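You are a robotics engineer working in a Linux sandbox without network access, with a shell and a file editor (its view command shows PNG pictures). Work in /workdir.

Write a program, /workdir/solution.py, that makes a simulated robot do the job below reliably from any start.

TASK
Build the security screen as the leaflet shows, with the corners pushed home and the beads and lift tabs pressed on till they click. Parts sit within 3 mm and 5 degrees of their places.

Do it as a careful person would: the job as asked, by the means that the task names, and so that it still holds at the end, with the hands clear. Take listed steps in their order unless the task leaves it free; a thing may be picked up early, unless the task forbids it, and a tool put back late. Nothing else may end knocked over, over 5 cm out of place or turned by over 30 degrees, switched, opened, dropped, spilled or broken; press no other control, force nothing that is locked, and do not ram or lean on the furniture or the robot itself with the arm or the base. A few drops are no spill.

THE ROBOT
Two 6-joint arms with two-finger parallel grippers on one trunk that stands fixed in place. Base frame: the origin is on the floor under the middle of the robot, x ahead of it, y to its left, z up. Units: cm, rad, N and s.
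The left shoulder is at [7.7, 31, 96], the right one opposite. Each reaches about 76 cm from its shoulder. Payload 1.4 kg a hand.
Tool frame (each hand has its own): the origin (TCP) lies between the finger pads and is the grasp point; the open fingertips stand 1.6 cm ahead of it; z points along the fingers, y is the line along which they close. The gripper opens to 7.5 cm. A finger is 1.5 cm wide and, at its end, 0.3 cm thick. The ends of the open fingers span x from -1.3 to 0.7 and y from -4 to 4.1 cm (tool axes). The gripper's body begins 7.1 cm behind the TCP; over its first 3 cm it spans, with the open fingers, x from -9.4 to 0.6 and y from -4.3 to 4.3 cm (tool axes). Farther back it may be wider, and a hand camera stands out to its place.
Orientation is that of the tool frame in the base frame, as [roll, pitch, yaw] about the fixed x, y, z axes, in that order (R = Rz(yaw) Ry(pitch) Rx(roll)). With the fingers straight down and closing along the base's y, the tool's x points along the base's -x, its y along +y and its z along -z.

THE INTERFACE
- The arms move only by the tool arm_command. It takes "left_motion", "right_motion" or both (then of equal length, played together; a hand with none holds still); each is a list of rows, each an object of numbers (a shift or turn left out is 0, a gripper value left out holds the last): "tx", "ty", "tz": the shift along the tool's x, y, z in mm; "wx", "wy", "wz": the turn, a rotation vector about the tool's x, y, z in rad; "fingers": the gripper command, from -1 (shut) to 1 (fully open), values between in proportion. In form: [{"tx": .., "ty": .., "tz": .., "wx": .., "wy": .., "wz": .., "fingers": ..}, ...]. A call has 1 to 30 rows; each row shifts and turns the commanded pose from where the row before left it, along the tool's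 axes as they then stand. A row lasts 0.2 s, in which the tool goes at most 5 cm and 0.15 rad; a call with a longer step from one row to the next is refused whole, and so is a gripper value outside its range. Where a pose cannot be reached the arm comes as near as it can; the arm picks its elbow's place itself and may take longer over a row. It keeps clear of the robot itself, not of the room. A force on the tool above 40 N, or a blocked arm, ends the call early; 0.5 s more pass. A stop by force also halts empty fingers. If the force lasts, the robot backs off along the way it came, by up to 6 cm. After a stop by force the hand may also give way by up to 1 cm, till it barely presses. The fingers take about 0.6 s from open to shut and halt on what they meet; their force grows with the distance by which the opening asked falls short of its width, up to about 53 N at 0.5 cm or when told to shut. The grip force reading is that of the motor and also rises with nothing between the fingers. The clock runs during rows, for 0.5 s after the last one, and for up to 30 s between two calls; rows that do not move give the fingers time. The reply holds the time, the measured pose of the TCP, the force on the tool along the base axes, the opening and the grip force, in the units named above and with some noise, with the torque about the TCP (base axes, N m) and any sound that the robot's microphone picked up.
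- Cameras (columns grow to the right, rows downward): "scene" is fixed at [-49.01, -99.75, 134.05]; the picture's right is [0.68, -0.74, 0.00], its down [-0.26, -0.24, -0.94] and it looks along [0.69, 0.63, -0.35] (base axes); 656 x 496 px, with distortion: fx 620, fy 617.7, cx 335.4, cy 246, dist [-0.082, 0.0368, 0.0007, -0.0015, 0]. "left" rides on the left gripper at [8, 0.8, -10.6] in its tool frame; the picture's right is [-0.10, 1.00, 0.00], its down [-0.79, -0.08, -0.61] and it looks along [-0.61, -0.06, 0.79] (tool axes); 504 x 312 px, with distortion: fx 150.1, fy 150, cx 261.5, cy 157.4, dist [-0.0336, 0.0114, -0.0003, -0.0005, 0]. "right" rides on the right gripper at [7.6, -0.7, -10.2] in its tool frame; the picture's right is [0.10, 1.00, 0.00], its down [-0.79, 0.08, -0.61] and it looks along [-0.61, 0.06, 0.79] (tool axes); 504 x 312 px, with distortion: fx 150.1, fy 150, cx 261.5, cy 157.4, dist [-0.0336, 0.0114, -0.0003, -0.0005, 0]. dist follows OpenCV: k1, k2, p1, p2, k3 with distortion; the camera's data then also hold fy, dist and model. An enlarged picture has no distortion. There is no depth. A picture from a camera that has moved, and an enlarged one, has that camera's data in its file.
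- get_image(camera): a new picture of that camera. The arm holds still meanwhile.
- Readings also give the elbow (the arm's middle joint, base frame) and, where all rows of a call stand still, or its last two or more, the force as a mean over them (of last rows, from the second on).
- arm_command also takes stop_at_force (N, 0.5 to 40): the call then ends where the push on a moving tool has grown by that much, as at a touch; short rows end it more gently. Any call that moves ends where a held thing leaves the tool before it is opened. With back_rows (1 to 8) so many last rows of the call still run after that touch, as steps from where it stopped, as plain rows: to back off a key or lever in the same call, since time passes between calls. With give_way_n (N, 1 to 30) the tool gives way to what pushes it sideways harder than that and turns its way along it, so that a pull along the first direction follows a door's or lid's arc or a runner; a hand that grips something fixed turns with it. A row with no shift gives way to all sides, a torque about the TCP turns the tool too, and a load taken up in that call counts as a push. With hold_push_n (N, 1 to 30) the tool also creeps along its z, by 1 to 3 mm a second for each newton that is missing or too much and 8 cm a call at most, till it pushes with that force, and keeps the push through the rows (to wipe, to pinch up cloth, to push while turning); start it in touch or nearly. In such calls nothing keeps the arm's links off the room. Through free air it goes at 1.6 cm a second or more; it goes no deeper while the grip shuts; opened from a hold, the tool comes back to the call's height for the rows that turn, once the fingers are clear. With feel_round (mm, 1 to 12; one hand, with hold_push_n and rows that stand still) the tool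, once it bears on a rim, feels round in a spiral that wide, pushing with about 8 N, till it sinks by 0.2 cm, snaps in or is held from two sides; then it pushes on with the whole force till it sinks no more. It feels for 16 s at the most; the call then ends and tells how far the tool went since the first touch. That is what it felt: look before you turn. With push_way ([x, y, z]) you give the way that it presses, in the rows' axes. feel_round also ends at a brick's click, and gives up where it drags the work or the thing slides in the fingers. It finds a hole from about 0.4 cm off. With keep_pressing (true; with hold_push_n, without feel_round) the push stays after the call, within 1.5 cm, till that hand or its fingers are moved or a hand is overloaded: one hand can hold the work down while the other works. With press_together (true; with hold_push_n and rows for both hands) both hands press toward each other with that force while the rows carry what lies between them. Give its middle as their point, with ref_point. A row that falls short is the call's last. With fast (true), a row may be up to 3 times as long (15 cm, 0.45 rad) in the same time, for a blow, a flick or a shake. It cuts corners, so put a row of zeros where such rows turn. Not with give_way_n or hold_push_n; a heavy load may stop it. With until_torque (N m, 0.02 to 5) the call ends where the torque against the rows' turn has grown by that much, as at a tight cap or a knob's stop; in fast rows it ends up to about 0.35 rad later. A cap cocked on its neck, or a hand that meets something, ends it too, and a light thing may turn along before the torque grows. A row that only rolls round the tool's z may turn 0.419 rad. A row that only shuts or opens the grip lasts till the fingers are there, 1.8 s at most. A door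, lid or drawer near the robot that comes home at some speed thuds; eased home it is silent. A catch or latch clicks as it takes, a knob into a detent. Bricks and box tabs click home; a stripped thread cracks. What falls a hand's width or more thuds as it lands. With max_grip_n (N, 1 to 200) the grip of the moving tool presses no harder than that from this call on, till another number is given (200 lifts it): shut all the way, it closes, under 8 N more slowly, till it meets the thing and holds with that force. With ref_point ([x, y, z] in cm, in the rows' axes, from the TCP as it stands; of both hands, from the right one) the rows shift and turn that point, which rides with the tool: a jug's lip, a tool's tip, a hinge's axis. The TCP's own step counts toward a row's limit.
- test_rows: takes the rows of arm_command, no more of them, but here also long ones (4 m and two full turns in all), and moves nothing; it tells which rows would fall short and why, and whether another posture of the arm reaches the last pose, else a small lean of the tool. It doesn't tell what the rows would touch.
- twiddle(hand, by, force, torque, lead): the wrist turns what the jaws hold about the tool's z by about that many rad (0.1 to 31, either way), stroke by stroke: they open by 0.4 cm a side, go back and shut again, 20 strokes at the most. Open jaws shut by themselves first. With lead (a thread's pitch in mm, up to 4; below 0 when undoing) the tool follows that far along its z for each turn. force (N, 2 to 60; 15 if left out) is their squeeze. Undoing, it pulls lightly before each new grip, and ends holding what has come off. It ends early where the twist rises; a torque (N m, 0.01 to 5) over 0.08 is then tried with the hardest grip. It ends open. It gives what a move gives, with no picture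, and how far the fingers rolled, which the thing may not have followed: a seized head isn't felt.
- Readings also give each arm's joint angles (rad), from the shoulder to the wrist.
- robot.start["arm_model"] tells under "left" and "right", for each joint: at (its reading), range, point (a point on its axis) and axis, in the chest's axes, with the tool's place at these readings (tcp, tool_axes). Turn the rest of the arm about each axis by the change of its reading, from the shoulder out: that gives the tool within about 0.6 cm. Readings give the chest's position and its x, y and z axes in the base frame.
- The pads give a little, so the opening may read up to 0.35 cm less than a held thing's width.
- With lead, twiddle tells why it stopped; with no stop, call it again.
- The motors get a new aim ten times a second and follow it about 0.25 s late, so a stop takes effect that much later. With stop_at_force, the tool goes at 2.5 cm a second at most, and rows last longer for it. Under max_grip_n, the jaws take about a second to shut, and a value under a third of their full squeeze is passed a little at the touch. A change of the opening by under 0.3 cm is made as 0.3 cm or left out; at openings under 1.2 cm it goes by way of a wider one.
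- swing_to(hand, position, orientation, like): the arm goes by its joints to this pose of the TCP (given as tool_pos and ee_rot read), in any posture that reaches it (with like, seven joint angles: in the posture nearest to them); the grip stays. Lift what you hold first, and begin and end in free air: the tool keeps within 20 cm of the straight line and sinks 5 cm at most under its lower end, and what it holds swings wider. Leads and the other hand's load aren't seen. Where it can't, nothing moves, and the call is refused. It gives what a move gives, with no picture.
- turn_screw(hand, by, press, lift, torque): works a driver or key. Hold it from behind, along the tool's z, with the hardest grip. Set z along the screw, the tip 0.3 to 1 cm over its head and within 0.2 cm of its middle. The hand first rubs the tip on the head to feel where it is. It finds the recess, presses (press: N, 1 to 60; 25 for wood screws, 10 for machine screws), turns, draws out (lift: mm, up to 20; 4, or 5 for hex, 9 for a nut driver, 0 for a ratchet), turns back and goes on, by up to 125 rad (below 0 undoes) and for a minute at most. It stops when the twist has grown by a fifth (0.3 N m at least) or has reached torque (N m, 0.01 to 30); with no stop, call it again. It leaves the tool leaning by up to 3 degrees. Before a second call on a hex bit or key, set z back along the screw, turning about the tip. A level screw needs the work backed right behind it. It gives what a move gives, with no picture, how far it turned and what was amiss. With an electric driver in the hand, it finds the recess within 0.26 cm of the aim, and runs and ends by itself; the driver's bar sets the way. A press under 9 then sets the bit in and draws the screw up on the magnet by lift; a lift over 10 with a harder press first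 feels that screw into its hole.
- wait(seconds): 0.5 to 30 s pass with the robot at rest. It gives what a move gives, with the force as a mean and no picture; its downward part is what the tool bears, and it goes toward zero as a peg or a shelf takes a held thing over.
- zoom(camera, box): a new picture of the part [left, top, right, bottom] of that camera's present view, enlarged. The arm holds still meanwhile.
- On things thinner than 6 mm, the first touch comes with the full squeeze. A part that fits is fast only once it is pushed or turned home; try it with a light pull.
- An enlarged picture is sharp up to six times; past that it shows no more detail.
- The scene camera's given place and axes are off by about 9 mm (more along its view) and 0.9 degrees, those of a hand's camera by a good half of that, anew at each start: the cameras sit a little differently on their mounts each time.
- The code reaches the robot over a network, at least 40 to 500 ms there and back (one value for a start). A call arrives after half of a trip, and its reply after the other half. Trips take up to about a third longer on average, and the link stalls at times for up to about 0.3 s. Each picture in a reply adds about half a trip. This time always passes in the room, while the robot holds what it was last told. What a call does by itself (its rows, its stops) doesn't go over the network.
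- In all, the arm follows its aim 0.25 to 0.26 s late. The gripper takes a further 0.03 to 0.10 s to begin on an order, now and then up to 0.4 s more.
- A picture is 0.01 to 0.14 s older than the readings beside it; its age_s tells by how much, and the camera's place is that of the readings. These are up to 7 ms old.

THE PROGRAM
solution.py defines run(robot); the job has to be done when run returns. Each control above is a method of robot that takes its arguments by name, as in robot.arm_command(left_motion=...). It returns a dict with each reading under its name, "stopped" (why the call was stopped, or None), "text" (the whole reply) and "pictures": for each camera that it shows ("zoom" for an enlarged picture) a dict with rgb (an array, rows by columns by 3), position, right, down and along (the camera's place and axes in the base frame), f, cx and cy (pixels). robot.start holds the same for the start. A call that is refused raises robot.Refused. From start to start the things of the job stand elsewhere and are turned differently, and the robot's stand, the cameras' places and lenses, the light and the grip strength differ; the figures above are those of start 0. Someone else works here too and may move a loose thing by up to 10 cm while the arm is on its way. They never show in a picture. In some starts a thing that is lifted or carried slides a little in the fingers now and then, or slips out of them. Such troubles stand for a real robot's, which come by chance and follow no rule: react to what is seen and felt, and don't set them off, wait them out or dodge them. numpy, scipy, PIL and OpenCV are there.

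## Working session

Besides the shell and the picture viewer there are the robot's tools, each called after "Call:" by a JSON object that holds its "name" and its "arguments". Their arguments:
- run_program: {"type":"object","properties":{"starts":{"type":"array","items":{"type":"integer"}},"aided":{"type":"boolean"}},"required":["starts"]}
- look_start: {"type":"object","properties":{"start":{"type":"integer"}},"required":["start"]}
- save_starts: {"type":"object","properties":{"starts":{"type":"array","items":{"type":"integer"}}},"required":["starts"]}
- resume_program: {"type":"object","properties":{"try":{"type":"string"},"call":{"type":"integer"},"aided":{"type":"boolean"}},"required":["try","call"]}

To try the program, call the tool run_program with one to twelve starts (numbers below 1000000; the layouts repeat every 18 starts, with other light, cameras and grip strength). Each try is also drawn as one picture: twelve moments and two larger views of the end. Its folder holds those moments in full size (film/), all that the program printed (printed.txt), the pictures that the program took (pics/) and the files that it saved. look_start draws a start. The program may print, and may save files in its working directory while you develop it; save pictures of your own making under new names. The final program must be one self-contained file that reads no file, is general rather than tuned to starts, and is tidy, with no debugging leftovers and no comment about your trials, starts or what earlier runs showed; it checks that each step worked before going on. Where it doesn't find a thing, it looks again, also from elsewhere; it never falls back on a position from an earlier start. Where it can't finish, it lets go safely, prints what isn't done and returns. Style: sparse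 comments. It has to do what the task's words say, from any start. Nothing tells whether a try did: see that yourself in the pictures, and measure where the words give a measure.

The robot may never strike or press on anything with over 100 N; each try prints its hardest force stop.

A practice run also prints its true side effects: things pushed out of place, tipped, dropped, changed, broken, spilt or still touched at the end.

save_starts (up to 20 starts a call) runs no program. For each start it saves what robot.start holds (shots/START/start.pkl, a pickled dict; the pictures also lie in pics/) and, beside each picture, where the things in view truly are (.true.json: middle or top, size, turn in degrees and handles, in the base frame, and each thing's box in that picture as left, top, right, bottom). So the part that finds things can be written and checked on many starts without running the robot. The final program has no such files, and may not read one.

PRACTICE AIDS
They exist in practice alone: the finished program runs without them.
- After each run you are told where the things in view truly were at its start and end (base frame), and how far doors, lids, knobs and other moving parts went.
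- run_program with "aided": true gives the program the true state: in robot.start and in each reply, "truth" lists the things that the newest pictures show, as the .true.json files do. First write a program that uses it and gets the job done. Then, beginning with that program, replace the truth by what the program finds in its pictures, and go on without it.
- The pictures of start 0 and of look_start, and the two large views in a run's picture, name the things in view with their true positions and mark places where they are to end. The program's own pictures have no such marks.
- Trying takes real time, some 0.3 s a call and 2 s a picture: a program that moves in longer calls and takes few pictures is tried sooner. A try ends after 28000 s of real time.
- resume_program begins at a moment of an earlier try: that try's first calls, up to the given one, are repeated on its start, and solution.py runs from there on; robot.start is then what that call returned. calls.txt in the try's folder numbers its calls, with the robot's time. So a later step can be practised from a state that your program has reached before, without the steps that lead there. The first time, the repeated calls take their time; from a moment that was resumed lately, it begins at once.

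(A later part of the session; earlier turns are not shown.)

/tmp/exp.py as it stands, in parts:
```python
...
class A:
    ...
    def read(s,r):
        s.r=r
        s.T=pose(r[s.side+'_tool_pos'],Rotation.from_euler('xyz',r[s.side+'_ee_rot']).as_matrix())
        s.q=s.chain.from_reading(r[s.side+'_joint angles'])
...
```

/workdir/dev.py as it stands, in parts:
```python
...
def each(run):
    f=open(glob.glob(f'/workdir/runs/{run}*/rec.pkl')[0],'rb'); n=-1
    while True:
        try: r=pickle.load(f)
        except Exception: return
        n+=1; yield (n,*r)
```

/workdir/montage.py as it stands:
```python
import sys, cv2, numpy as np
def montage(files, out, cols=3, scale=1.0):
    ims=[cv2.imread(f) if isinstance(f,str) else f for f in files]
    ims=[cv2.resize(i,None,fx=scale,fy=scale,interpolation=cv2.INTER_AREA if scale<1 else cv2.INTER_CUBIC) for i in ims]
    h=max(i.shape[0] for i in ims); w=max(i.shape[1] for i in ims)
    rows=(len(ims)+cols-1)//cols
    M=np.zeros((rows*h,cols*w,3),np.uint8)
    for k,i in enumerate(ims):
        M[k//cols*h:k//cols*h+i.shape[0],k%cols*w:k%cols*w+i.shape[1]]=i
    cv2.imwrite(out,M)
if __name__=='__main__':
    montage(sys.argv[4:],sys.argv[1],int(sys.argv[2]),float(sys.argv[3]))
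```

```bash
cd /workdir && cat src/i_handle.py src/n_job.py; tools/steps 027_start53; tools/steps 027_start51
```

```text
# ---------------------------------------------------------------- taking things up and laying them down

def around(point, radius=4.0):
    return np.asarray(point) + radius * np.array([(1, 0, 0), (-1, 0, 0), (0, 1, 0), (0, -1, 0)])


def raised(T, height=HOVER):
    T = np.array(T)
    T[..., 2, 3] += height
    return T


class Handler(Planner):
    def __init__(self, world):
        super().__init__(world)
        self.parts = {}

    @property
    def bench(self):
        """Axes at the fence's middle: x away from the robot, y along the fence."""
        fence = self.world.named("fence")[0].T
        return fence @ flat(0, 0, PI / 2 * np.sign(fence[0, 1]))

    def on_table(self, points):
        return (abs(apply(inv(self.bench), points)[..., :2] - (14, 0)) < (24, 59)).all(-1)

    def footprint(self, body, T=None):
        return self.load_dots(body, body.T if T is None else T)[:, :2]

    def in_the_way(self, dots, margin, ignore=()):
        """The groups that lie within that margin of those places on the table."""
        tree = cKDTree(dots[:, :2])
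        return [b for b in self.world.bodies if b.parent is None and b not in ignore
                and tree.query(self.footprint(b))[0].min() < margin]

    def fitting(self, body, grips):
        """The grips in which only the pads touch the body's group."""
        group, keep = body.group, []
        for grip in grips:
            dots = np.vstack([HAND_BALLS, finger_dots(grip.width + 0.3)])
            if gap_to(carry((body.T @ grip.rel)[None], dots), group, 0.5)[0] > 0.1:
                keep.append(grip)
        return keep

    def usable(self, hand, grips, T, ignore):
        """The grips that the hand can have, and rise from, with their body at T."""
        keep = []
        for opening in {grip.opening for grip in grips}:
            alike = [grip for grip in grips if grip.opening == opening]
            poses = T @ np.array([grip.rel for grip in alike])
            gaps = [self.clearance(hand, raised(poses, z), opening, ignore, partner=False) for z in (0, HOVER)]
            keep += [grip for grip, low, high in zip(alike, *gaps) if low > CLEAR and high > 0.6]
        return keep

    def effort(self, hand, grips, poses):
        """For each pose of the body and each grip, its cost, which grows towards the joints' limits."""
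        q, room = hand.joints(np.reshape(poses, (-1, 1, 4, 4)) @ np.array([grip.rel for grip in grips]))
        room = np.minimum(room, q[..., 2] - hand.chain.low[2] - 0.22)
        return np.where(room > 0.04, 0.12 / np.maximum(room, 0.04), np.inf) + [grip.cost / 2 for grip in grips]

    def best_way(self, body, hand, grips, goals, ignore=()):
        """The cost, grip and goal with which the hand best brings the body to one of the goals."""
        group = body.group
        grips = self.usable(hand, grips, body.T, group + list(ignore))
        ways = [(np.inf, None, None)]
        for goal in goals:
            for grip in self.usable(hand, grips, goal, group + list(ignore)):
                ways.append((self.effort(hand, [grip], [body.T, goal]).sum(), grip, goal))
        return min(ways, key=lambda way: way[0])

    def free_places(self, body, upright=None, keep_off=None, count=1500):
        """Poses in which the body would lie clear of all else, and what each costs."""
        base = body.T if upright is None else upright
        dots = self.footprint(body, base)
        centre = dots.mean(0)
        spots = apply(self.bench, self.random.uniform((-9, -50, 0), (28, 58, 0), (count, 3)))
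        turns = self.random.uniform(-PI, PI, count) * self.random.choice([0.2, 1], count)
        moves = np.array([flat(x, y, turn) @ pose((*-centre, 0)) for (x, y, _), turn in zip(spots, turns)])
        dots = dots[np.unique(np.floor(dots / 1.2), axis=0, return_index=True)[1]]
        placed = carry(moves, np.c_[dots, np.full(len(dots), TOP)])
        fine = self.on_table(placed).all(1)
        cost = 0.02 * norm(spots[:, :2] - centre)
        for other in self.world.bodies:
            if other.parent is None and other is not body:
                gap = cKDTree(self.footprint(other)).query(placed[..., :2], distance_upper_bound=12)[0].min(1)
                fine &= gap > (7 if other.name in ("mesh", "leaflet") else 2.6)
                cost += 3 / (gap + 0.1) ** 2
        if keep_off is not None:
            fine &= cKDTree(keep_off[:, :2]).query(placed[..., :2])[0].min(1) > 3.8
        cost += 6 * (cKDTree(self.reserved[:, :2]).query(placed[..., :2])[0].min(1) < 3.8)
        return (moves @ base)[fine], cost[fine]

    def relay(self, body, wanted, keep_off=None):
        """Lays the body somewhere free, if possible where one of the wanted (hand, grips) can take it."""
        poses, cost = self.free_places(body, keep_off=keep_off)
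        group, grips = body.group, self.fitting(body, all_grips(body))
        onward = np.min([self.effort(hand, some, poses).min(1) for hand, some in wanted], axis=0)
        central = 12 + 0.3 * norm(apply(inv(self.bench), poses[:, :3, 3])[:, :2])
        choices = []
        for hand in self.world.hands:
            now = self.usable(hand, grips, body.T, group)
            if now:
                total = cost + np.minimum(onward, central)
                total += (self.effort(hand, now, poses) + self.effort(hand, now, body.T)).min(1)
                choices += [(total[i], i, hand, now) for i in np.argsort(total)[:25] if total[i] < np.inf]
        fallback = None
        for _, i, hand, now in sorted(choices, key=lambda choice: choice[0]):
            grip = self.best_way(body, hand, now, [poses[i]])[1]
            if grip and (onward[i] > central[i] or any(self.usable(h, some, poses[i], group) for h, some in wanted)):
                fallback = hand, grip, poses[i]
                break
            fallback = fallback or grip and (hand, grip, poses[i])
        if not fallback:
            return self.rake(body)
        hand, grip, goal = fallback
        self.pick(hand, body, grip)
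        self.put(hand, goal)

    def rake(self, body):
        """Hooks the fingertips behind a part that can't be gripped, and draws it towards the arm."""
        world, dots, choices = self.world, apply(body.T, body.shape.dots), []
        loose = [b for b in world.named(*LOOSE) if b not in self.parts.values()]
        for hand, turn, aside, (side, tilt) in itertools.product(world.hands, np.arange(-4, 5) * 0.35, (0, -3, 3, -7, 7), HOOKS):
            heading = np.arctan2(*(body.middle - hand.chain.base)[1::-1]) + turn
            axes = flat(*body.middle[:2], heading) @ pose(aside * Y_AXIS)
            local, stroke = apply(inv(axes), dots), -9 * axes[:3, 0]
            if abs(local[:, 1]).min() > 0.8:
                continue
            behind = local[abs(local[:, 1]) < 2, 0].max() + 0.9 + np.tan(tilt + 0.15)
            R, width = (facing(heading - side * PI / 2, 0, side * tilt), 0.3) if side else (facing(heading, tilt), 2.5)
            T = tips_at(apply(axes, behind * X_AXIS), R, 0.4)
            path = [shifted(T, share * stroke + z * UP) for share, z in ((0.25, 0), (0.5, 0), (0.75, 0), (1, 0), (1, HOVER))]
            if (self.clearance(hand, [T, raised(T)], width, partner=False).min() > CLEAR
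                    and self.clearance(hand, path, width, loose, partner=False).min() > CLEAR):
                swept = self.in_the_way(np.vstack([dots + share * stroke for share in np.linspace(0, 0.9, 6)]), 1.0)
                cost = self.effort(hand, [Grip(ORIGIN, 0, 0)], T).sum() + abs(turn) + 0.1 * abs(aside) + tilt
                cost += sum(1 if b in loose else 20 for b in swept) + self.random.uniform(0, 0.5)
                choices.append((cost, hand, T, width, stroke, swept))
        if choices:
            _, hand, T, width, stroke, swept = min(choices, key=lambda choice: choice[0])
            rel = inv(body.T) @ T
            self.travel(hand, raised(T), width)
            world.doubt([body], 0.25, 0.025)
            self.inspect(hand, [body], around(T[:3, 3], 5))
            T = body.T @ rel
            for goal in (raised(T, 2), T, shifted(T, stroke), shifted(T, 0.85 * stroke + HOVER * UP)):
                hand.line(goal, 0.7)
            for moved in [b for b in swept if b in loose]:
                moved.rel = shifted(moved.T, 0.7 * stroke)
                world.forget(moved)
        raise Failed("the %s could not be gripped where it lay" % body.name)

    def take(self, body, goals, grips=None, hands=None, ignore=()):
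        """Gets the body into a hand that can bring it to one of the goals, by way of the table if need be."""
        group = body.group
        grips = self.fitting(body, grips or all_grips(body))
        hands = hands or self.world.hands
        for _ in range(4):
            (_, grip, goal), hand = min(((self.best_way(body, h, grips, goals, ignore), h) for h in hands),
                                        key=lambda way: way[0][0])
            if grip:
                self.pick(hand, body, grip)
                return hand, goal
            wanted = [(h, self.usable(h, grips, goal, group + list(ignore))) for h in hands for goal in goals]
            wanted = [(h, some) for h, some in wanted if some]
            if not wanted:
                break
            self.relay(body, wanted, self.footprint(body, goals[0]))
        raise Failed("no grip brings the %s to its place" % body.name)

    def clear(self, dots, ignore=()):
        """Moves loose parts off those places."""
        for _ in range(10):
            loose = [b for b in self.in_the_way(dots, 2.6, ignore) if b.name not in FIXTURES + ("mesh",)]
            if not loose:
                return
            body = min(loose, key=lambda b: b.middle[0])
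            self.relay(body, [(self.world.left, self.fitting(body, all_grips(body)))], dots)
        raise Failed("the work place can't be cleared")

    def inspect(self, hand, bodies, *subjects, wide=True):
        """Looks, and makes sure that those bodies are where they are taken to be."""
        world, known, lost = self.world, [body.rel for body in bodies], []
        world.look(hand, *subjects, wide=wide)
        for body, before in zip(bodies, known):
            lying = body.name != "mesh" and (body.parent is None or body.points[:, 2].min() < TOP + 0.6)
            for spread in (0.3, 0.9, 0.3, 0):
                score, amount, _ = world.agreement(hand, world.pictures, [body])
                steady = norm(between(before, body.rel) * [1, 1, 1, 4, 4, 4]) < 0.25
                if amount < 2 or not spread or steady and score > 0.55:
                    break
                before = body.rel
                world.refit(hand, [body], spread, lying)
            built_in = "mesh" in self.parts and body in self.parts.values()
            if score < 0.35 and amount >= 2 and body.name in LOOSE and not built_in:
                lost.append(body)
        strays = world.strays(hand) if wide and world.bodies else []
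        for body in lost + [b for b in strays if b not in [*bodies, *self.parts.values()] and b.name in LOOSE]:
            world.forget(body)
        if lost:
            raise Failed("the %s is not where it was" % lost[0].name)

    def pick(self, hand, body, grip, lift=HOVER):
        self.travel(hand, raised(body.T @ grip.rel), grip.opening)
        self.world.doubt(body.group, 0.25, 0.025)
        self.inspect(hand, [body], around(apply(body.T @ grip.rel, (0, 0, 1)), 5))
        T = body.T @ grip.rel
        hand.line(raised(T, 2))
        hand.settle(raised(T, 2), 0.25, 2)
        hand.glide(raised(T, 0.05))
        if hand.settle(T, 0.1, 4) > 0.3 and hand.settle(T, 0.25, 3) > 0.35:
            raise Failed("the fingers met something at the %s" % body.name)
        self.close_on(hand, body, grip.width)
        self.world.look(hand, around(apply(hand.T, (0, 0, 1)), 6), wide=False)
        if lift:
            hand.line(raised(hand.T, lift), 1.0)

    def close_on(self, hand, body, width):
        hand.set_width(0)
        if not -0.4 < hand.width - width < 0.2:
            hand.set_width(width + 1.4)
            raise Failed("the fingers missed the %s" % body.name)
        self.world.hold(hand, body)
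        hand.grip_width = hand.width

    def bring(self, hand, goal, height=HOVER, others=()):
        """Carries the held body to above that pose, and sees how it sits in the fingers there."""
        self.travel(hand, raised(goal @ inv(hand.held.rel), height))
        self.check_load(hand, height, others)

    def check_load(self, hand, height=HOVER, others=()):
        body = hand.held
        if abs(hand.width - hand.grip_width) > 0.3:
            raise Failed("the %s slipped from the fingers" % body.name)
        self.world.doubt(body.group, 0.08, 0.01, lying=False)
        self.inspect(hand, [body, *others], np.vstack([around(apply(hand.T, (0, 0, 1)) - z * UP, 6) for z in (0, height)]))

    def lower(self, hand, goal, within=0.12):
        T = goal @ inv(hand.held.rel)
        hand.line(raised(T, 1.8))
        hand.glide(raised(T, 0.05))
        if hand.settle(T, within, 4) > 0.85:
            raise Failed("the %s met something on its way down" % hand.held.name)

    def release(self, hand, level=TOP, spare=1.4, others=()):
        body = hand.held
        hand.set_width(hand.width + spare)
        self.world.let_go(hand, level)
        hand.line(raised(hand.T), 1.2)
        self.inspect(hand, [body, *others], around(hand.T[:3, 3] - (HOVER + 1) * UP, 6))

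    def put(self, hand, goal, slide=(0, 0, 0)):
        """Lays the held body down and slides it the last of the way."""
        start = shifted(goal, -np.array(slide))
        self.bring(hand, start)
        self.lower(hand, start)
        if any(slide):
            hand.line(goal @ inv(hand.held.rel), 0.3)
            hand.settle(goal @ inv(hand.held.rel), 0.08, 2)
        self.release(hand)


# ---------------------------------------------------------------- the job

class Job(Fitter):
    def empty(self, hand):
        """Lays down what the hand holds, unless it is the mesh, and lifts the hand clear."""
        world, body = self.world, hand.held
        if body:
            if hand.width < hand.grip_width - 0.5:
                hand.held = None
                for member in set(body.group) & set(world.bodies):
                    world.forget(member)
            elif body.name == "mesh":
                hand.line(raised(hand.T, max(0, TOP + 7 - body.points[:, 2].min())), 0.6)
            else:
                if body.points[:, 2].min() > TOP + 0.3:
                    self.set_aside(hand)
                hand.set_width(hand.width + 1.2)
                world.let_go(hand)
        if hand.T[2, 3] < TOP + 5:
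            hand.line(raised(hand.T), 1.0)

    def set_aside(self, hand):
        """Lowers the held body on to a free place until it is felt to rest."""
        body = hand.held
        if hand.T[2, 3] < TOP + 5:
            hand.line(raised(hand.T), 1.0)
        poses, cost = self.free_places(body, resting(body, body.T))
        tools = poses[np.argsort(cost)] @ inv(body.rel)
        fine = np.minimum(*[self.clearance(hand, raised(tools, z), OPEN, partner=False) for z in (0.3, 5)]) > CLEAR
        if not fine.any():
            raise Failed("there is no place for the %s" % body.name)
        self.travel(hand, raised(tools[fine][0], 5))
        for height in np.arange(2.5, -1.1, -0.4):
            hand.line(raised(tools[fine][0], height), 0.8)
            if hand.push[2] < -3:
                break

    def review(self):
        """Tells from where the parts lie which seats are taken."""
        self.parts = {}
        for seat, (name, _, anchor) in SEATS.items():
            for body in self.world.named(name):
                if seat not in self.parts and body not in self.parts.values() and anchor in [None, *self.parts]:
                    self.parts[seat], body.riders = body, []
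                    if not self.seated(seat):
                        del self.parts[seat]
                    elif body.fast:
                        self.fasten(seat)

    def seated(self, seat):
        """Whether a part is in its seat, or lined up in front of it."""
        part, anchor = self.parts[seat], SEATS[seat].anchor
        for joint in {(seat, anchor), (anchor, seat)} & set(JOINTS):
            return self.engaged(joint) or (abs(self.play(*joint) - (RUN_UP, 0, 0)) < (1.2, 0.8, 0.15)).all()
        turns = FLIPS if seat == "mesh" else [flat(0, 0, turn) for turn in (0, PI * (seat not in SIDES))]
        misses = np.array([between(self.seat_of(seat), part.T @ turn) for turn in turns]).reshape(-1, 2, 3)
        return (norm(misses) < (8 if seat == "bottom rail" else 5.5 if seat == "top rail" else 1.5, 0.3)).all(1).any()

    def recover(self):
        for hand in self.world.hands:
            self.empty(hand)
        self.find_missing()
        self.review()
        if self.parts and not self.world.right.held:
            self.view_frame(0.5)
            self.review()

    def steps(self):
        return [(self.lay_rail, "bottom rail"), *[(self.fit_corner, seat) for seat in CORNERS[:2]],
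                (self.fit_side, "left rail"), (self.fit_side, "right rail"),
                (self.lay_rail, "top rail"), *[(self.fit_corner, seat) for seat in CORNERS[2:]],
                (self.fit_top,), (self.square_up,), (self.lay_mesh,), (self.seat_mesh,), (self.square_up,),
                *[(self.fit_bead, seat) for seat in SEATS if "bead" in seat],
                (self.fit_tab, "left tab"), (self.fit_tab, "right tab"), (self.square_up,)]

    def perform(self, step, *seat):
        self.find_missing()
        step(*seat)

    def work(self):
        """Goes through the steps; after a mishap it takes stock and goes on with what is left."""
        mishaps = Counter()
        while sum(mishaps.values()) < 25 and max(mishaps.values(), default=0) < 8:
            step = None
            try:
                if mishaps:
                    self.recover()
                else:
                    self.survey()
                for step in self.steps():
                    self.perform(*step)
                return True
            except Failed as mishap:
                print("Taking stock, since %s." % mishap)
                mishaps[step] += 1
        return False

    def withdraw(self, hand):
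        self.empty(hand)
        if hand.held:
            self.bring(hand, self.mesh_home, 6.5)
            self.lower(hand, self.mesh_home)
            hand.set_width(3.0)
            self.world.place(hand.held, self.mesh_home)
            hand.held = None
            hand.line(raised(hand.T, 13))
        self.park(hand)


def run(robot):
    cv2.setNumThreads(1)
    job = Job(World(robot))
    built = job.work()
    for hand in job.world.hands:
        with suppress(Failed):
            job.withdraw(hand)
    missing = [seat for seat in SEATS if seat not in job.parts or seat not in SIDES + CORNERS and not job.done(seat)]
    print("The screen is built." if built else "Not done: " + (", ".join(missing) or "pushing the corners home"))
0@92 1@141 2@231 3@293 4@371 5@440 6@467 7@529 8@594 9@667 10@674 <F@701 10 no free way for the right arm> 10@702 11@784 9@1100 13@1215 <F@1491 13 the left bead does not click> 9@1498 9@1504 13@1510 <F@1739 13 the left bead does not click> 9@1747 9@1841 13@1848 <F@1902 13 the fingers met something at the short bead> 9@1910 9@1989 13@1995 <F@2228 13 the left bead does not click> 9@2235 9@2335 
0@91 1@175 2@237 3@296 4@396 5@462 6@486 7@554 8@615 9@692 10@700 11@782 9@878 13@956 14@1014 15@1197 16@1285 17@1377 <F@1415 17 the left arm was stopped> 9@1424 9@1479 17@1485 <F@1493 17 the fingers met something at the tab> 9@1501 9@1508 17@1516 <F@1522 17 the fingers met something at the tab> 9@1531 9@1537 17@1543 <F@1549 17 the fingers met something at the tab> 9@1557 9@1565 17@1571 <F@1577 17 the fingers met something at the tab> 9@1585 9@1591 17@1598 <F@1604 17 the fingers met something at the tab> 9@1612 9@1619 17@1625 <F@1632 17 the fingers met something at the tab> 9@1640 9@1646 17@1653 <F@1659 17 the fingers met something at the tab> [1662 1568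] END cpu 113 
```

```bash
cd /workdir && cat exp/trace.py exp/steps.py dev.py; cat tools/lg; ls runs/027_start53 | head -20
```

```text
import functools
def _fmt(a):
    if isinstance(a, Body): return '<%s %s>' % (a.name, a.middle[:2].round(1))
    if isinstance(a, Hand): return a.side
    if isinstance(a, Grip): return 'grip(w%.1f c%.1f at %s tilt %.0f)' % (a.width, a.cost, a.rel[:3, 3].round(1), np.arcsin(-a.rel[2, 0]) / DEG)
    if isinstance(a, np.ndarray): return 'T(%s yaw %.0f)' % (a[:3, 3].round(1), yaw_of(a) / DEG) if a.shape == (4, 4) else str(a) if a.size < 7 else '..'
    if isinstance(a, (list, tuple)): return '[%s]' % ','.join(map(_fmt, a)) if len(a) < 4 else '[..%d]' % len(a)
    if isinstance(a, float): return '%.2f' % a
    return str(a)
def traced(cls, *names):
    for n in names:
        def wrap_(f, n=n):
            @functools.wraps(f)
            def g(self, *a, **k):
                log(n, *map(_fmt, a)); return f(self, *a, **k)
            return g
        if hasattr(cls, n): setattr(cls, n, wrap_(getattr(cls, n)))
def after(cls, n):
    def deco(h):
        f = getattr(cls, n)
        def g(self, *a, **k):
            r = f(self, *a, **k); h(self, r, *a, **k); return r
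        setattr(cls, n, g)
    return deco
D6 = np.array([1, 1, 1, 57.3, 57.3, 57.3])
traced(Job, 'vantage', 'touch', 'push_in', 'pick', 'put', 'relay', 'slide_on', 'hover', 'rake', 'recover', 'stand_up')
_fit = World.fit
def fit(self, hand, pictures, *a, **k):
    before = {b: b.T for b in self.bodies}; T = hand.T
    r = _fit(self, hand, pictures, *a, **k)
    if not a and not k:
        log('   fit', hand.side, between(T, hand.T) * D6, *['%s %s' % (b.name, between(t, b.T) * D6) for b, t in before.items() if norm(between(t, b.T) * [1, 1, 1, 6, 6, 6]) > 0.1])
        if not globals().get('OFFLINE'): snap(self, hand, hand.side[0])
    return r
World.fit = fit
@after(World, 'agreement')
def _(self, r, hand, pictures, bodies, *a, **k):
    if sys._getframe(2).f_code.co_name == 'inspect': log('   agree', bodies[0].name, '%.2f %.0f' % r[:2])
@after(Hand, 'settle')
def _(self, r, T, *a, **k): log('   settle', between(T, self.T) * D6, 'push', self.push)
@after(Hand, 'press')
def _(self, r, T, force, *a, **k):
    L = sys._getframe(2).f_locals
    log('   press %.1f' % norm(force), 'off', between(L.get('T', T), self.T) * D6, 'push', self.push, 'w %.2f' % self.width)
@after(Hand, 'ramp')
def _(self, r, *a, **k):
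    F = sys._getframe(2)
    if F.f_code.co_name == 'slide_on':
        L = F.f_locals
        log('   slide plays', (L['plays'] * [1, 1, 57.3]).ravel(), 'moved %.2f wig %d stride %.2f' % (L['moved'], L['wiggle'], L['stride']), 'err', between(L['aim'], self.T) * D6, 'push', self.push)
def report(b):
    for j in JOINTS:
        if j[0] in b.parts and j[1] in b.parts: log('   joint', j, b.play(*j) * [1, 1, 57.3])
    tell_truth(b.world.robot, *b.parts.values())
@after(Builder, 'view_frame')
def _(self, r, *a): log('   view gaps', np.array([self.play(*j)[0] for j in JOINTS if set(j) <= set(self.parts)]), 'skew %.2f' % self.skew() if len(self.parts) > 7 else '', [self.play(*j)[1].round(2) for j in joints_across('top rail') if set(j) <= set(self.parts)])
@after(Hand, 'bear_down')
def _(self, r, *a): log('   bear', apply(self.T, (0, 0, TIP)), 'push', self.push)
@after(MeshLayer, 'overhang')
def _(self, r, *a): log('   overhang', r * [1, 1, 57.3], np.array(_cov[-8:])); tell_truth(self.world.robot, self.parts['mesh'])
_cov = []
@after(MeshLayer, 'covered')
def _(self, r, *a): _cov.append(r)
@after(MeshLayer, 'rub_in')
def _(self, r, *a): log('   rubbed', apply(self.world.left.T, (0, 0, TIP)), 'push', self.world.left.push)
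@after(MeshLayer, 'first_workable')
def _(self, r, mesh, plans): log('   mesh plan', np.array(r[1] or (0, 0, 0)) * [1, 1, 57.3], 'slope', (r[2] or 0) / DEG, 'cost %.1f' % r[0])
@after(MeshLayer, 'watch_mesh')
def _(self, r, mesh, *a): log('   mesh miss', self.mesh_miss(mesh).ravel(), 'edge z', apply(mesh.T, [(-11.85, -8.35, 0), (-11.85, 8.35, 0), (11.85, 0, 0)])[:, 2]); tell_truth(self.world.robot, mesh)
traced(World, 'forget')
_ident = Finder.identify
def identify(self, hand, picture, options):
    n = len(self.world.bodies); _ident(self, hand, picture, options)
    log('   identify', sorted({o[0] for o in options}), options[0][1][:2, 3], '->', _fmt(self.world.bodies[n:]))
    if not globals().get('OFFLINE'): cv2.imwrite('ov/%04d_id.jpg' % Rec.n, overlay(picture, hand.camera, self.world.bodies, self.world.screens(hand), 1))
Finder.identify = identify
os.makedirs('ov', exist_ok=True)

class Enough(Exception): pass
_perform, _run = Job.perform, run
def perform(self, step, *seat):
    n = Rec.n; i = self.steps().index((step, *seat)); robot = self.world.robot
    if Rec.n > 2400 or time.process_time() > 2500 or _S['fails'] > 8: raise Enough()
    if not _S.get('found'):
        self.find_missing(); _S['found'] = 1; checkpoint('found', self, robot)
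        robot.get_image(camera='scene'); tell_truth(robot, *self.world.bodies)
    log('=== STEP', i, step.__name__, seat, 'cpu %.0f' % time.process_time())
    try: _perform(self, step, *seat)
    except Failed as e:
        log('FAILED', i, e); _S['fails'] += 1; checkpoint('fail', self, robot); raise
    except Exception:
        log(traceback.format_exc()); checkpoint('crash', self, robot); raise
    if Rec.n > n: report(self); checkpoint('s%d' % (i + 1), self, robot)
Job.perform = perform
_S = {'fails': 0}
def run(robot):
    try: _run(Rec(robot)); log('END cpu %.0f' % time.process_time())
    except Enough: print('enough')
    except Exception: log(traceback.format_exc()); print(traceback.format_exc()[-300:])
import glob,os
os.environ['OPENBLAS_NUM_THREADS']='1'
import cv2; cv2.setNumThreads(1)
OFFLINE=True
for _f in sorted(glob.glob('/workdir/src/*.py'))+['/workdir/harness.py']: exec(compile(open(_f).read(),_f,'exec'))
import json,sys,pickle,time
from montage import montage
def truth_things(s):
    th={}
    for c in ['scene','left','right']:
        for t in json.load(open(f'/workdir/shots/{s}/pics/000_{c}.true.json'))['things']: th[(t['name'],tuple(t['centre']))]=t
    return list(th.values())
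class Fake:
    def __init__(s,n): s.start=pickle.load(open(f'/workdir/shots/{n}/start.pkl','rb'))
def records(run):
    f=open(glob.glob(f'/workdir/runs/{run}*/rec.pkl')[0],'rb'); out=[]
    while True:
        try: out.append(pickle.load(f))
        except Exception: return out
def decoded(r):
    return dict(r,pictures={c:dict(p,rgb=cv2.imdecode(p['rgb'],1)) for c,p in r['pictures'].items()})
COL={WHITE:(230,230,230),GREY:(140,140,140),BLACK:(20,20,20),BROWN:(30,70,140),BLUE:(220,90,30),WOOD:(70,150,200),MESH:(60,60,60),PAPER:(150,190,200),UNKNOWN:(200,100,200)}
def topview(bodies,k=6,hands=(),label=''):
    im=np.full((int(75*k),int(140*k),3),(85,120,80),np.uint8)
    px=lambda p:(np.c_[70-p[:,1],85-p[:,0]]*k).astype(np.int32)
    for v in range(10,90,10): cv2.line(im,*map(tuple,px(np.array([[v,-70],[v,70]])).tolist()),(100,135,95)); cv2.putText(im,str(v),(0,int((85-v)*k)),0,0.35,(255,255,255))
    for v in range(-60,70,10): cv2.line(im,*map(tuple,px(np.array([[10,v],[85,v]])).tolist()),(100,135,95)); cv2.putText(im,str(v),(int((70-v)*k),10),0,0.35,(255,255,255))
    for b in sorted(bodies,key=lambda b:b.points[:,2].max()):
        for s in b.shape.solids:
            h=cv2.convexHull(px(apply(b.T,s.points))); cv2.fillPoly(im,[h],COL[b.paint]); cv2.polylines(im,[h],True,(0,0,0))
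    for h in hands:
        for b in arm_balls(h,h.true_q[None],h.T[None])[0]: cv2.circle(im,tuple(px(b[None])[0].tolist()),int(b[3]*k),(0,200,255))
    cv2.putText(im,label,(30,30),0,0.6,(255,255,255))
    return im
def each(run):
    f=open(glob.glob(f'/workdir/runs/{run}*/rec.pkl')[0],'rb'); n=-1
    while True:
        try: r=pickle.load(f)
        except Exception: return
        n+=1; yield (n,*r)
#!/bin/bash
# lg RUN FROM TO [pattern] [width]
awk -F'[][ ]' -v a=$2 -v b=$3 '$2>=a && $2<=b' /workdir/runs/$1/log.txt | grep -E "${4:-.}" | grep -vE "  joint" | sed -E 's/ +/ /g; s/\[ /[/g' | cut -c1-${5:-150}
calls.txt
ck
film
film.png
log.txt
ov
pics
printed.txt
rec.pkl
solution.py
```

```bash
cd /workdir && tools/lg 027_start51 1377 1495 . 190; sed -n '1405,1426p' runs/027_start51/calls.txt | cut -c1-250
```

```text
[1377 1268] truth studded bottom rail [29.5, 25.7, 74.9] -88.0 0 | mine [29.48 25.71 74.95] -88.3 0.0
[1377 1268] truth screen corner stake [30.3, 37.2, 74.7] -88.0 0 | mine [30.24 37.11 74.7 ] -87.3 0.0
[1377 1268] truth screen corner stake [31.0, 14.4, 74.7] 2.0 0 | mine [30.92 14.37 74.7 ] 1.7 0.0
[1377 1268] truth short screen rail [38.1, 38.5, 74.7] -178.0 0 | mine [38. 38.46 74.7 ] -178.4 0.0
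[1377 1268] truth short screen rail [38.8, 13.6, 74.7] 2.0 0 | mine [38.74 13.54 74.7 ] 2.0 0.0
[1377 1268] truth plain top rail [47.4, 26.3, 74.7] 92.0 0 | mine [47.27 26.26 74.7 ] 91.6 0.0
[1377 1268] truth screen corner stake [46.0, 37.6, 74.7] -179.0 0 | mine [45.87 37.58 74.7 ] -179.1 0.0
[1377 1268] truth screen corner stake [46.6, 14.9, 74.7] 91.0 0 | mine [46.5 14.91 74.7 ] 92.0 0.0
[1377 1268] truth security mesh panel [38.4, 26.0, 74.4] 91.0 0 | mine [38.38 25.97 74.35] -88.3 0.0
[1377 1268] truth short clamping bead [38.2, 37.5, 75.1] 1.0 0 | mine [38.02 37.46 75.05] -178.4 0.0
[1377 1268] truth short clamping bead [38.8, 14.6, 75.1] 2.0 0 | mine [38.71 14.54 75.05] 2.0 0.0
[1377 1268] truth long clamping bead [30.5, 25.8, 75.1] -88.0 0 | mine [30.48 25.74 75.05] -88.3 0.0
[1377 1268] truth long clamping bead [46.4, 26.3, 75.1] -89.0 0 | mine [46.27 26.23 75.05] 91.6 0.0
[1377 1268] === STEP 17 fit_tab ('left tab',) cpu 76
[1377 1268] stand_up <tab [31.8 -18.5]>
[1377 1268] pick right <tab [31.8 -18.5]> grip(w2.8 c0.6 at [0. 1.1 1.3] tilt 65)
[1381 1276] fit right [-0.16 -0.23 -0.15 -0.3 0.13 -0.16]
[1381 1276] agree tab 0.76 28
[1382 1277] settle [0.15 -0. 0.03 0.24 -0.04 -0.05] push [0.47 -0.36 -0.27]
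[1387 1281] settle [0.05 0.03 0.04 0.24 -0.39 0.31] push [-0.92 0.48 1.1 ]
[1390 1283] fit right [-0.06 0.02 0.02 0.05 0.02 0.13]
[1395 1289] fit right [0.17 -0.11 -0.17 -0.21 -0.66 -0.05] tab [0.19 -0.11 -0.17 0.26 -0.65 0.12]
[1395 1289] agree tab 0.13 28
[1395 1289] fit right [-0.01 -0.01 -0.02 0.02 -0.09 0.02] tab [-0.03 0.04 -0.05 0.55 0.86 -0. ]
[1395 1289] agree tab 0.13 28
[1395 1289] fit right [-0.01 -0.01 -0.02 0.02 -0.1 0.02] tab [-0.08 -0.3 0.05 1.45 1.26 1.99]
[1395 1289] agree tab 0.84 26
[1395 1289] fit right [-0. -0.01 -0.01 0.01 -0.04 0.01]
[1395 1289] agree tab 0.83 26
[1397 1292] settle [0.01 0.01 0.01 -0.17 0.23 0.06] push [-0.09 0.9 -2.41]
[1399 1294] forget <tab [29.3 -4.3]>
[1399 1294] vantage right .. []
[1402 1298] fit right [-0.04 -0.02 0.07 -0.21 0.46 0.05]
[1403 1298] identify ['tab'] [29.99 -5.02] -> [<tab [29.7 -5. ]>]
[1403 1298] pick left <tab [29.7 -5. ]> grip(w0.3 c0.0 at [-0. 0. 2.7] tilt 0)
[1410 1312] fit left [0.04 0.01 -0.04 0.32 -0.02 -0.13]
[1410 1312] agree tab 0.77 31
[1411 1314] settle [0.01 0.04 -0.09 0.19 0.08 0.11] push [0.28 -0.16 -1.41]
[1414 1316] settle [0.01 0.09 0.01 0.08 0.06 0. ] push [-0.3 0.12 0.2 ]
[1415 1317] reply: stopped in row 1 (left hand): the force on the tool passed its limit at 41 N (the readings are from after the stop); the commanded pose is now the measured one ['stopped i
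[1415 1317] FAILED 17 the left arm was stopped
[1415 1317] recover
[1416 1318] vantage left ..
[1424 1327] fit left [0.07 -0. 0.04 -0.2 -0.19 0.11] corner [-0.02 0.05 0. -0. 0. -1.05]
[1424 1327] agree studded rail 0.90 25
[1424 1327] agree short rail 0.87 15
[1424 1327] agree short rail 0.88 11
[1424 1327] agree top rail 0.90 10
[1424 1327] agree corner 0.77 15
[1424 1327] agree corner 0.88 15
[1424 1327] agree corner 0.87 14
[1424 1327] agree corner 0.00 0
[1424 1327] view gaps [0.1 0. 0.03 -0.02 0.03 0.03 0.04 -0.04] skew 0.01 [np.float64(-0.03), np.float64(-0.0)]
[1424 1327] === STEP 0 lay_rail ('bottom rail',) cpu 80
[1424 1327] === STEP 1 fit_corner ('bottom left corner',) cpu 80
[1424 1327] === STEP 2 fit_corner ('bottom right corner',) cpu 80
[1424 1327] === STEP 3 fit_side ('left rail',) cpu 80
[1424 1327] === STEP 4 fit_side ('right rail',) cpu 80
[1424 1327] === STEP 5 lay_rail ('top rail',) cpu 80
[1424 1327] === STEP 6 fit_corner ('top left corner',) cpu 80
[1424 1327] === STEP 7 fit_corner ('top right corner',) cpu 80
[1424 1327] === STEP 8 fit_top () cpu 80
[1424 1327] === STEP 9 square_up () cpu 80
[1424 1327] vantage left ..
[1430 1329] fit left [0.01 0.01 -0.01 -0.09 -0.04 0.11] short rail [0.09 0.04 0. 0. 0. -0.1 ] corner [0.12 -0. 0. -0. 0. -0.21] short bead [0.09 0.04 0. 0. 0. -0.1 ]
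[1430 1329] agree studded rail 0.90 26
[1430 1329] agree short rail 0.89 15
[1430 1329] agree short rail 0.88 11
[1430 1329] agree top rail 0.90 10
[1430 1329] agree corner 0.80 18
[1430 1329] agree corner 0.88 15
[1430 1329] agree corner 0.82 13
[1430 1329] agree corner 0.00 0
[1430 1329] view gaps [0.11 0.03 0.02 -0.02 0.07 0.04 0.05 0.01] skew 0.00 [np.float64(-0.03), np.float64(0.0)]
[1430 1329] push_in left rail
[1430 1329] pick left <short rail [38. 38.5]> grip(w3.1 c0.0 at [0.1 0.6 2.3] tilt 7) 0
[1434 1334] fit left [-0.01 -0.04 0.05 -0.02 0.07 -0.17]
[1434 1334] agree short rail 0.90 15
[1435 1335] settle [-0.16 0.06 -0.14 -0.03 -0. 0.19] push [-0.08 -0.18 -1.13]
[1436 1336] settle [-0.05 0.04 0.06 -0.04 0.12 0.31] push [0.01 -0.12 -1.16]
[1439 1342] fit left [-0.03 -0. -0.05 0.09 0.08 -0.04] corner [-0.08 0.07 -0.07 0.09 0.08 0.25]
[1439 1342] vantage right ..
[1441 1350] slide_on left rail [bottom rail,top rail] [1. 0. 0.] [[bottom left corner,bottom rail],[top left corner,top rail]] 0.18
[1444 1350] fit right [0.05 0.02 -0.16 -0.5 -0.29 0. ]
[1446 1350] fit left [0. 0.03 0.03 -0.15 -0.17 0.03]
[1446 1350] agree short rail 0.89 17
[1447 1352] slide plays [0.21 -0.02 0.63 0.15 0.01 -0.09] moved 0.00 wig 0 stride 0.34 err [0.04 0.23 0. -0.04 -0.11 -0.07] push [0.01 -0.2 -0.72]
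[1449 1352] fit right [-0.01 0.02 -0.01 -0.04 -0.07 -0.05]
[1450 1352] fit left [-0.01 0.03 -0.01 0. -0.04 0.01]
[1450 1352] agree short rail 0.90 9
[1451 1354] slide plays [0.18 -0.03 0.77 0.07 -0. 0.04] moved 0.11 wig 0 stride 0.30 err [-0.03 0.21 0.02 0.44 0.04 0.08] push [0.05 -0.52 -0.98]
[1453 1354] fit right [-0.01 0.01 0. -0.03 -0.03 -0.01]
[1454 1354] fit left [0.01 0.02 -0.01 0.02 -0.04 0.04]
[1454 1354] agree short rail 0.89 9
[1455 1356] slide plays [0.09 -0.05 0.51 0.07 -0.01 -0.17] moved 0.08 wig 0 stride 0.25 err [0.03 0.17 0.01 0.46 -0.06 0.01] push [0.07 -0.83 -0.94]
[1457 1356] fit right [0. 0.01 0. -0.01 -0.04 -0.04]
[1458 1356] fit left [0. 0.02 -0.01 0.03 -0.02 0.01]
[1458 1356] agree short rail 0.89 9
[1459 1357] slide plays [0.05 -0.05 0.52 0.02 -0.01 -0.13] moved 0.07 wig 0 stride 0.17 err [0.02 0.15 -0.02 0.47 -0.08 0.08] push [-0.04 -1.01 -0.73]
[1461 1357] fit right [0. 0.01 0. -0.02 -0.03 -0.03]
[1462 1357] fit left [-0. 0.01 0. 0.01 -0.05 0.02]
[1462 1357] agree short rail 0.89 9
[1463 1359] slide plays [0.04 -0.04 0.4 0.03 -0.01 -0.2 ] moved 0.02 wig 0 stride 0.16 err [-0.01 0.07 -0.05 0.35 -0.01 -0.01] push [-0.11 -1.18 -0.56]
[1465 1359] fit right [-0. 0. 0. -0.03 -0.02 -0.02]
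[1466 1359] fit left [0.01 0. 0.01 0. -0.05 0.02]
[1466 1359] agree short rail 0.89 9
[1472 1364] fit left [0. -0.05 0. 0.09 0.13 -0.1 ] short rail [0.04 0.17 0. 0. 0. 0.3 ] corner [0.03 0.22 0. 0. -0. 0.16] corner [0.05 0.13 0. -0. 0. 0.2 ] studded rail [0.02 0.1 0. -0. -0. 
[1472 1364] agree short rail 0.90 15
[1472 1364] vantage left ..
[1479 1368] fit left [0. 0.02 0.03 0.1 0.06 0.2 ] short rail [-0.03 -0.1 0. 0. -0. 0.15] corner [-0.04 -0.09 0. -0. -0. -0.46] short bead [-0.04 -0.1 0. 0. -0. 0.15]
[1479 1368] agree studded rail 0.90 26
[1479 1368] agree short rail 0.89 15
[1479 1368] agree short rail 0.87 11
[1479 1368] agree top rail 0.90 10
[1479 1368] agree corner 0.78 17
[1479 1368] agree corner 0.88 15
[1479 1368] agree corner 0.89 12
[1479 1368] agree corner 0.89 1
[1479 1368] view gaps [0.01 0.05 0.01 -0.03 -0. 0.01 0.02 -0.02] skew -0.05 [np.float64(0.01), np.float64(0.0)]
[1479 1368] truth studded bottom rail [29.5, 25.7, 74.9] -88.0 0 | mine [29.43 25.65 74.95] -88.2 0.0
[1479 1368] truth screen corner stake [30.3, 37.0, 74.7] -89.0 0 | mine [30.24 36.96 74.7 ] -89.4 0.0
[1479 1368] truth screen corner stake [31.0, 14.4, 74.7] 2.0 0 | mine [30.91 14.39 74.7 ] 1.9 0.0
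[1479 1368] truth short screen rail [38.2, 38.4, 74.7] -178.0 0 | mine [38.09 38.31 74.7 ] -178.4 0.0
[1479 1368] truth short screen rail [38.8, 13.5, 74.7] 2.0 0 | mine [38.71 13.51 74.7 ] 2.0 0.0
[1479 1368] truth plain top rail [47.4, 26.3, 74.7] 92.0 0 | mine [47.33 26.18 74.7 ] 91.5 0.0
[1479 1368] truth screen corner stake [46.0, 37.5, 74.7] -178.0 0 | mine [45.92 37.45 74.7 ] -178.0 0.0
[1479 1368] truth screen corner stake [46.6, 14.9, 74.7] 91.0 0 | mine [46.51 14.88 74.7 ] 91.3 0.0
[1479 1368] truth security mesh panel [38.4, 26.0, 74.4] 91.0 0 | mine [38.33 25.93 74.35] -88.2 0.0
[1479 1368] truth short clamping bead [38.2, 37.4, 75.1] 1.0 0 | mine [38.12 37.31 75.05] -178.4 0.0
[1479 1368] truth short clamping bead [38.8, 14.5, 75.1] 2.0 0 | mine [38.68 14.51 75.05] 2.0 0.0
[1479 1368] truth long clamping bead [30.5, 25.7, 75.1] -88.0 0 | mine [30.43 25.68 75.05] -88.2 0.0
[1479 1368] truth long clamping bead [46.4, 26.2, 75.1] -89.0 0 | mine [46.33 26.15 75.05] 91.5 0.0
[1479 1368] === STEP 10 lay_mesh () cpu 87
[1479 1368] === STEP 11 seat_mesh () cpu 87
[1479 1368] === STEP 9 square_up () cpu 87
[1479 1368] vantage left ..
[1485 1370] fit left [-0.01 0.01 0. -0.01 -0. 0.01]
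[1485 1370] agree studded rail 0.90 26
[1485 1370] agree short rail 0.89 15
[1485 1370] agree short rail 0.87 11
[1485 1370] agree top rail 0.90 11
[1485 1370] agree corner 0.79 16
[1485 1370] agree corner 0.88 15
[1485 1370] agree corner 0.90 12
[1485 1370] agree corner 0.90 1
[1485 1370] view gaps [0.01 0.04 0.01 -0.03 -0.01 0.01 0.01 -0.01] skew -0.05 [np.float64(0.0), np.float64(-0.0)]
[1485 1370] truth studded bottom rail [29.5, 25.7, 74.9] -88.0 0 | mine [29.43 25.66 74.95] -88.2 0.0
[1485 1370] truth screen corner stake [30.3, 37.0, 74.7] -89.0 0 | mine [30.24 36.97 74.7 ] -89.5 0.0
[1485 1370] truth screen corner stake [31.0, 14.4, 74.7] 2.0 0 | mine [30.91 14.4 74.7 ] 1.9 0.0
[1485 1370] truth short screen rail [38.2, 38.4, 74.7] -178.0 0 | mine [38.08 38.33 74.7 ] -178.4 0.0
[1485 1370] truth short screen rail [38.8, 13.5, 74.7] 2.0 0 | mine [38.72 13.52 74.7 ] 2.0 0.0
[1485 1370] truth plain top rail [47.4, 26.3, 74.7] 92.0 0 | mine [47.32 26.2 74.7 ] 91.5 0.0
[1485 1370] truth screen corner stake [46.0, 37.5, 74.7] -178.0 0 | mine [45.92 37.45 74.7 ] -177.9 0.0
[1485 1370] truth screen corner stake [46.6, 14.9, 74.7] 91.0 0 | mine [46.51 14.89 74.7 ] 91.3 0.0
[1485 1370] truth security mesh panel [38.4, 26.0, 74.4] 91.0 0 | mine [38.32 25.94 74.35] -88.2 0.0
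[1485 1370] truth short clamping bead [38.2, 37.4, 75.1] 1.0 0 | mine [38.11 37.33 75.05] -178.4 0.0
[1485 1370] truth short clamping bead [38.8, 14.5, 75.1] 2.0 0 | mine [38.68 14.52 75.05] 2.0 0.0
[1485 1370] truth long clamping bead [30.5, 25.7, 75.1] -88.0 0 | mine [30.43 25.69 75.05] -88.2 0.0
[1485 1370] truth long clamping bead [46.4, 26.2, 75.1] -89.0 0 | mine [46.32 26.17 75.05] 91.5 0.0
[1485 1370] === STEP 13 fit_bead ('left bead',) cpu 88
[1485 1370] === STEP 14 fit_bead ('right bead',) cpu 88
[1485 1370] === STEP 15 fit_bead ('bottom bead',) cpu 88
[1485 1370] === STEP 16 fit_bead ('top bead',) cpu 88
[1485 1370] === STEP 17 fit_tab ('left tab',) cpu 88
[1485 1370] pick left <tab [29.7 -5.1]> grip(w0.3 c0.0 at [-0. 0. 2.7] tilt 0)
[1491 1387] fit left [-0.06 -0.01 -0.06 0.28 0.22 -0.24] tab [-0.21 -0.39 0. 0. 0. -0.56]
[1491 1387] agree tab 0.17 23
[1491 1387] fit left [0. -0.01 -0.02 0.06 0.05 -0.02] tab [0.24 -0.51 0. 0. 0. -2.43]
[1491 1387] agree tab 0.40 18
[1491 1387] fit left [0. -0.01 -0.01 0.03 0.02 -0. ] tab [-0.14 -0.15 0. 0. 0. 0.04]
[1491 1387] agree tab 0.46 16
[1491 1387] fit left [0. -0.01 -0. 0.02 0.03 -0. ] tab [-0.09 -0.05 0. 0. 0. -0.27]
[1491 1387] agree tab 0.39 18
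[1492 1389] settle [0.14 -0.08 -0.1 0.04 -0.13 0.12] push [0.13 -0.27 -0.39]
[1493 1390] settle [0.09 -0.16 1.69 0.04 -0.33 0.06] push [2.01 -1.2 -6.78]
[1493 1390] settle [0.09 -0.16 1.69 0.04 -0.33 0.06] push [2.01 -1.2 -6.78]
[1493 1390] FAILED 17 the fingers met something at the tab
[1493 1390] recover
[1494 1392] vantage left ..
1405 1306.8 s arm_command
1406 1307.8 s wait
1407 1311.0 s arm_command
1408 1312.1 s wait
1409 1312.2 s zoom
1410 1312.3 s zoom
1411 1313.5 s arm_command
1412 1314.6 s arm_command
1413 1315.4 s arm_command
1414 1316.2 s arm_command
1415 1317.0 s arm_command
1416 1318.4 s arm_command
1417 1319.7 s wait
1418 1326.0 s arm_command
1419 1327.1 s wait
1420 1327.2 s zoom
1421 1327.3 s zoom
1422 1327.4 s zoom
1423 1327.5 s zoom
1424 1327.6 s zoom
1425 1329.4 s arm_command
1426 1329.4 s zoom
```

```bash
cd /workdir && ls runs/027_start51/ov | awk -F_ '$1>=1378 && $1<=1495' | tr '\n' ' '; python3 - <<'E'
exec(open('dev.py').read())
for n,name,k,r in each('027_start51'):
    if n in (1381,1390,1395,1402,1403,1410,1414,1415,1416,1424,1491,1660):
        print(n,name,r['left_tool_pos'],r['left_width'],r['left_ft_force'],r['left_grasp_force'],[ (t['name'],t['centre'],t.get('size'),t.get('turn')) for t in r.get('truth',[]) if 'tab' in t['name']] if isinstance(r.get('truth'),list) else type(r.get('truth')))
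        if n==1415: print(k, r['text'][:600])
E
```

```text
1381_r_0.jpg 1381_r_1.jpg 1390_r_0.jpg 1395_r_0.jpg 1395_r_1.jpg 1402_r_0.jpg 1403_id.jpg 1410_l_0.jpg 1410_l_1.jpg 1424_l_0.jpg 1424_l_1.jpg 1424_l_2.jpg 1424_l_3.jpg 1424_l_4.jpg 1430_l_0.jpg 1430_l_1.jpg 1430_l_2.jpg 1430_l_3.jpg 1430_l_4.jpg 1434_l_0.jpg 1434_l_1.jpg 1439_l_0.jpg 1444_r_0.jpg 1444_r_1.jpg 1444_r_2.jpg 1446_l_0.jpg 1446_l_1.jpg 1449_r_0.jpg 1449_r_1.jpg 1450_l_0.jpg 1453_r_0.jpg 1453_r_1.jpg 1454_l_0.jpg 1457_r_0.jpg 1457_r_1.jpg 1458_l_0.jpg 1461_r_0.jpg 1461_r_1.jpg 1462_l_0.jpg 1465_r_0.jpg 1465_r_1.jpg 1466_l_0.jpg 1472_l_0.jpg 1472_l_1.jpg 1479_l_0.jpg 1479_l_1.jpg 1479_l_2.jpg 1479_l_3.jpg 1479_l_4.jpg 1485_l_0.jpg 1485_l_1.jpg 1485_l_2.jpg 1485_l_3.jpg 1485_l_4.jpg 1491_l_0.jpg 1491_l_1.jpg Traceback (most recent call last):
  File "<stdin>", line 4, in <module>
KeyError: 'left_tool_pos'
```

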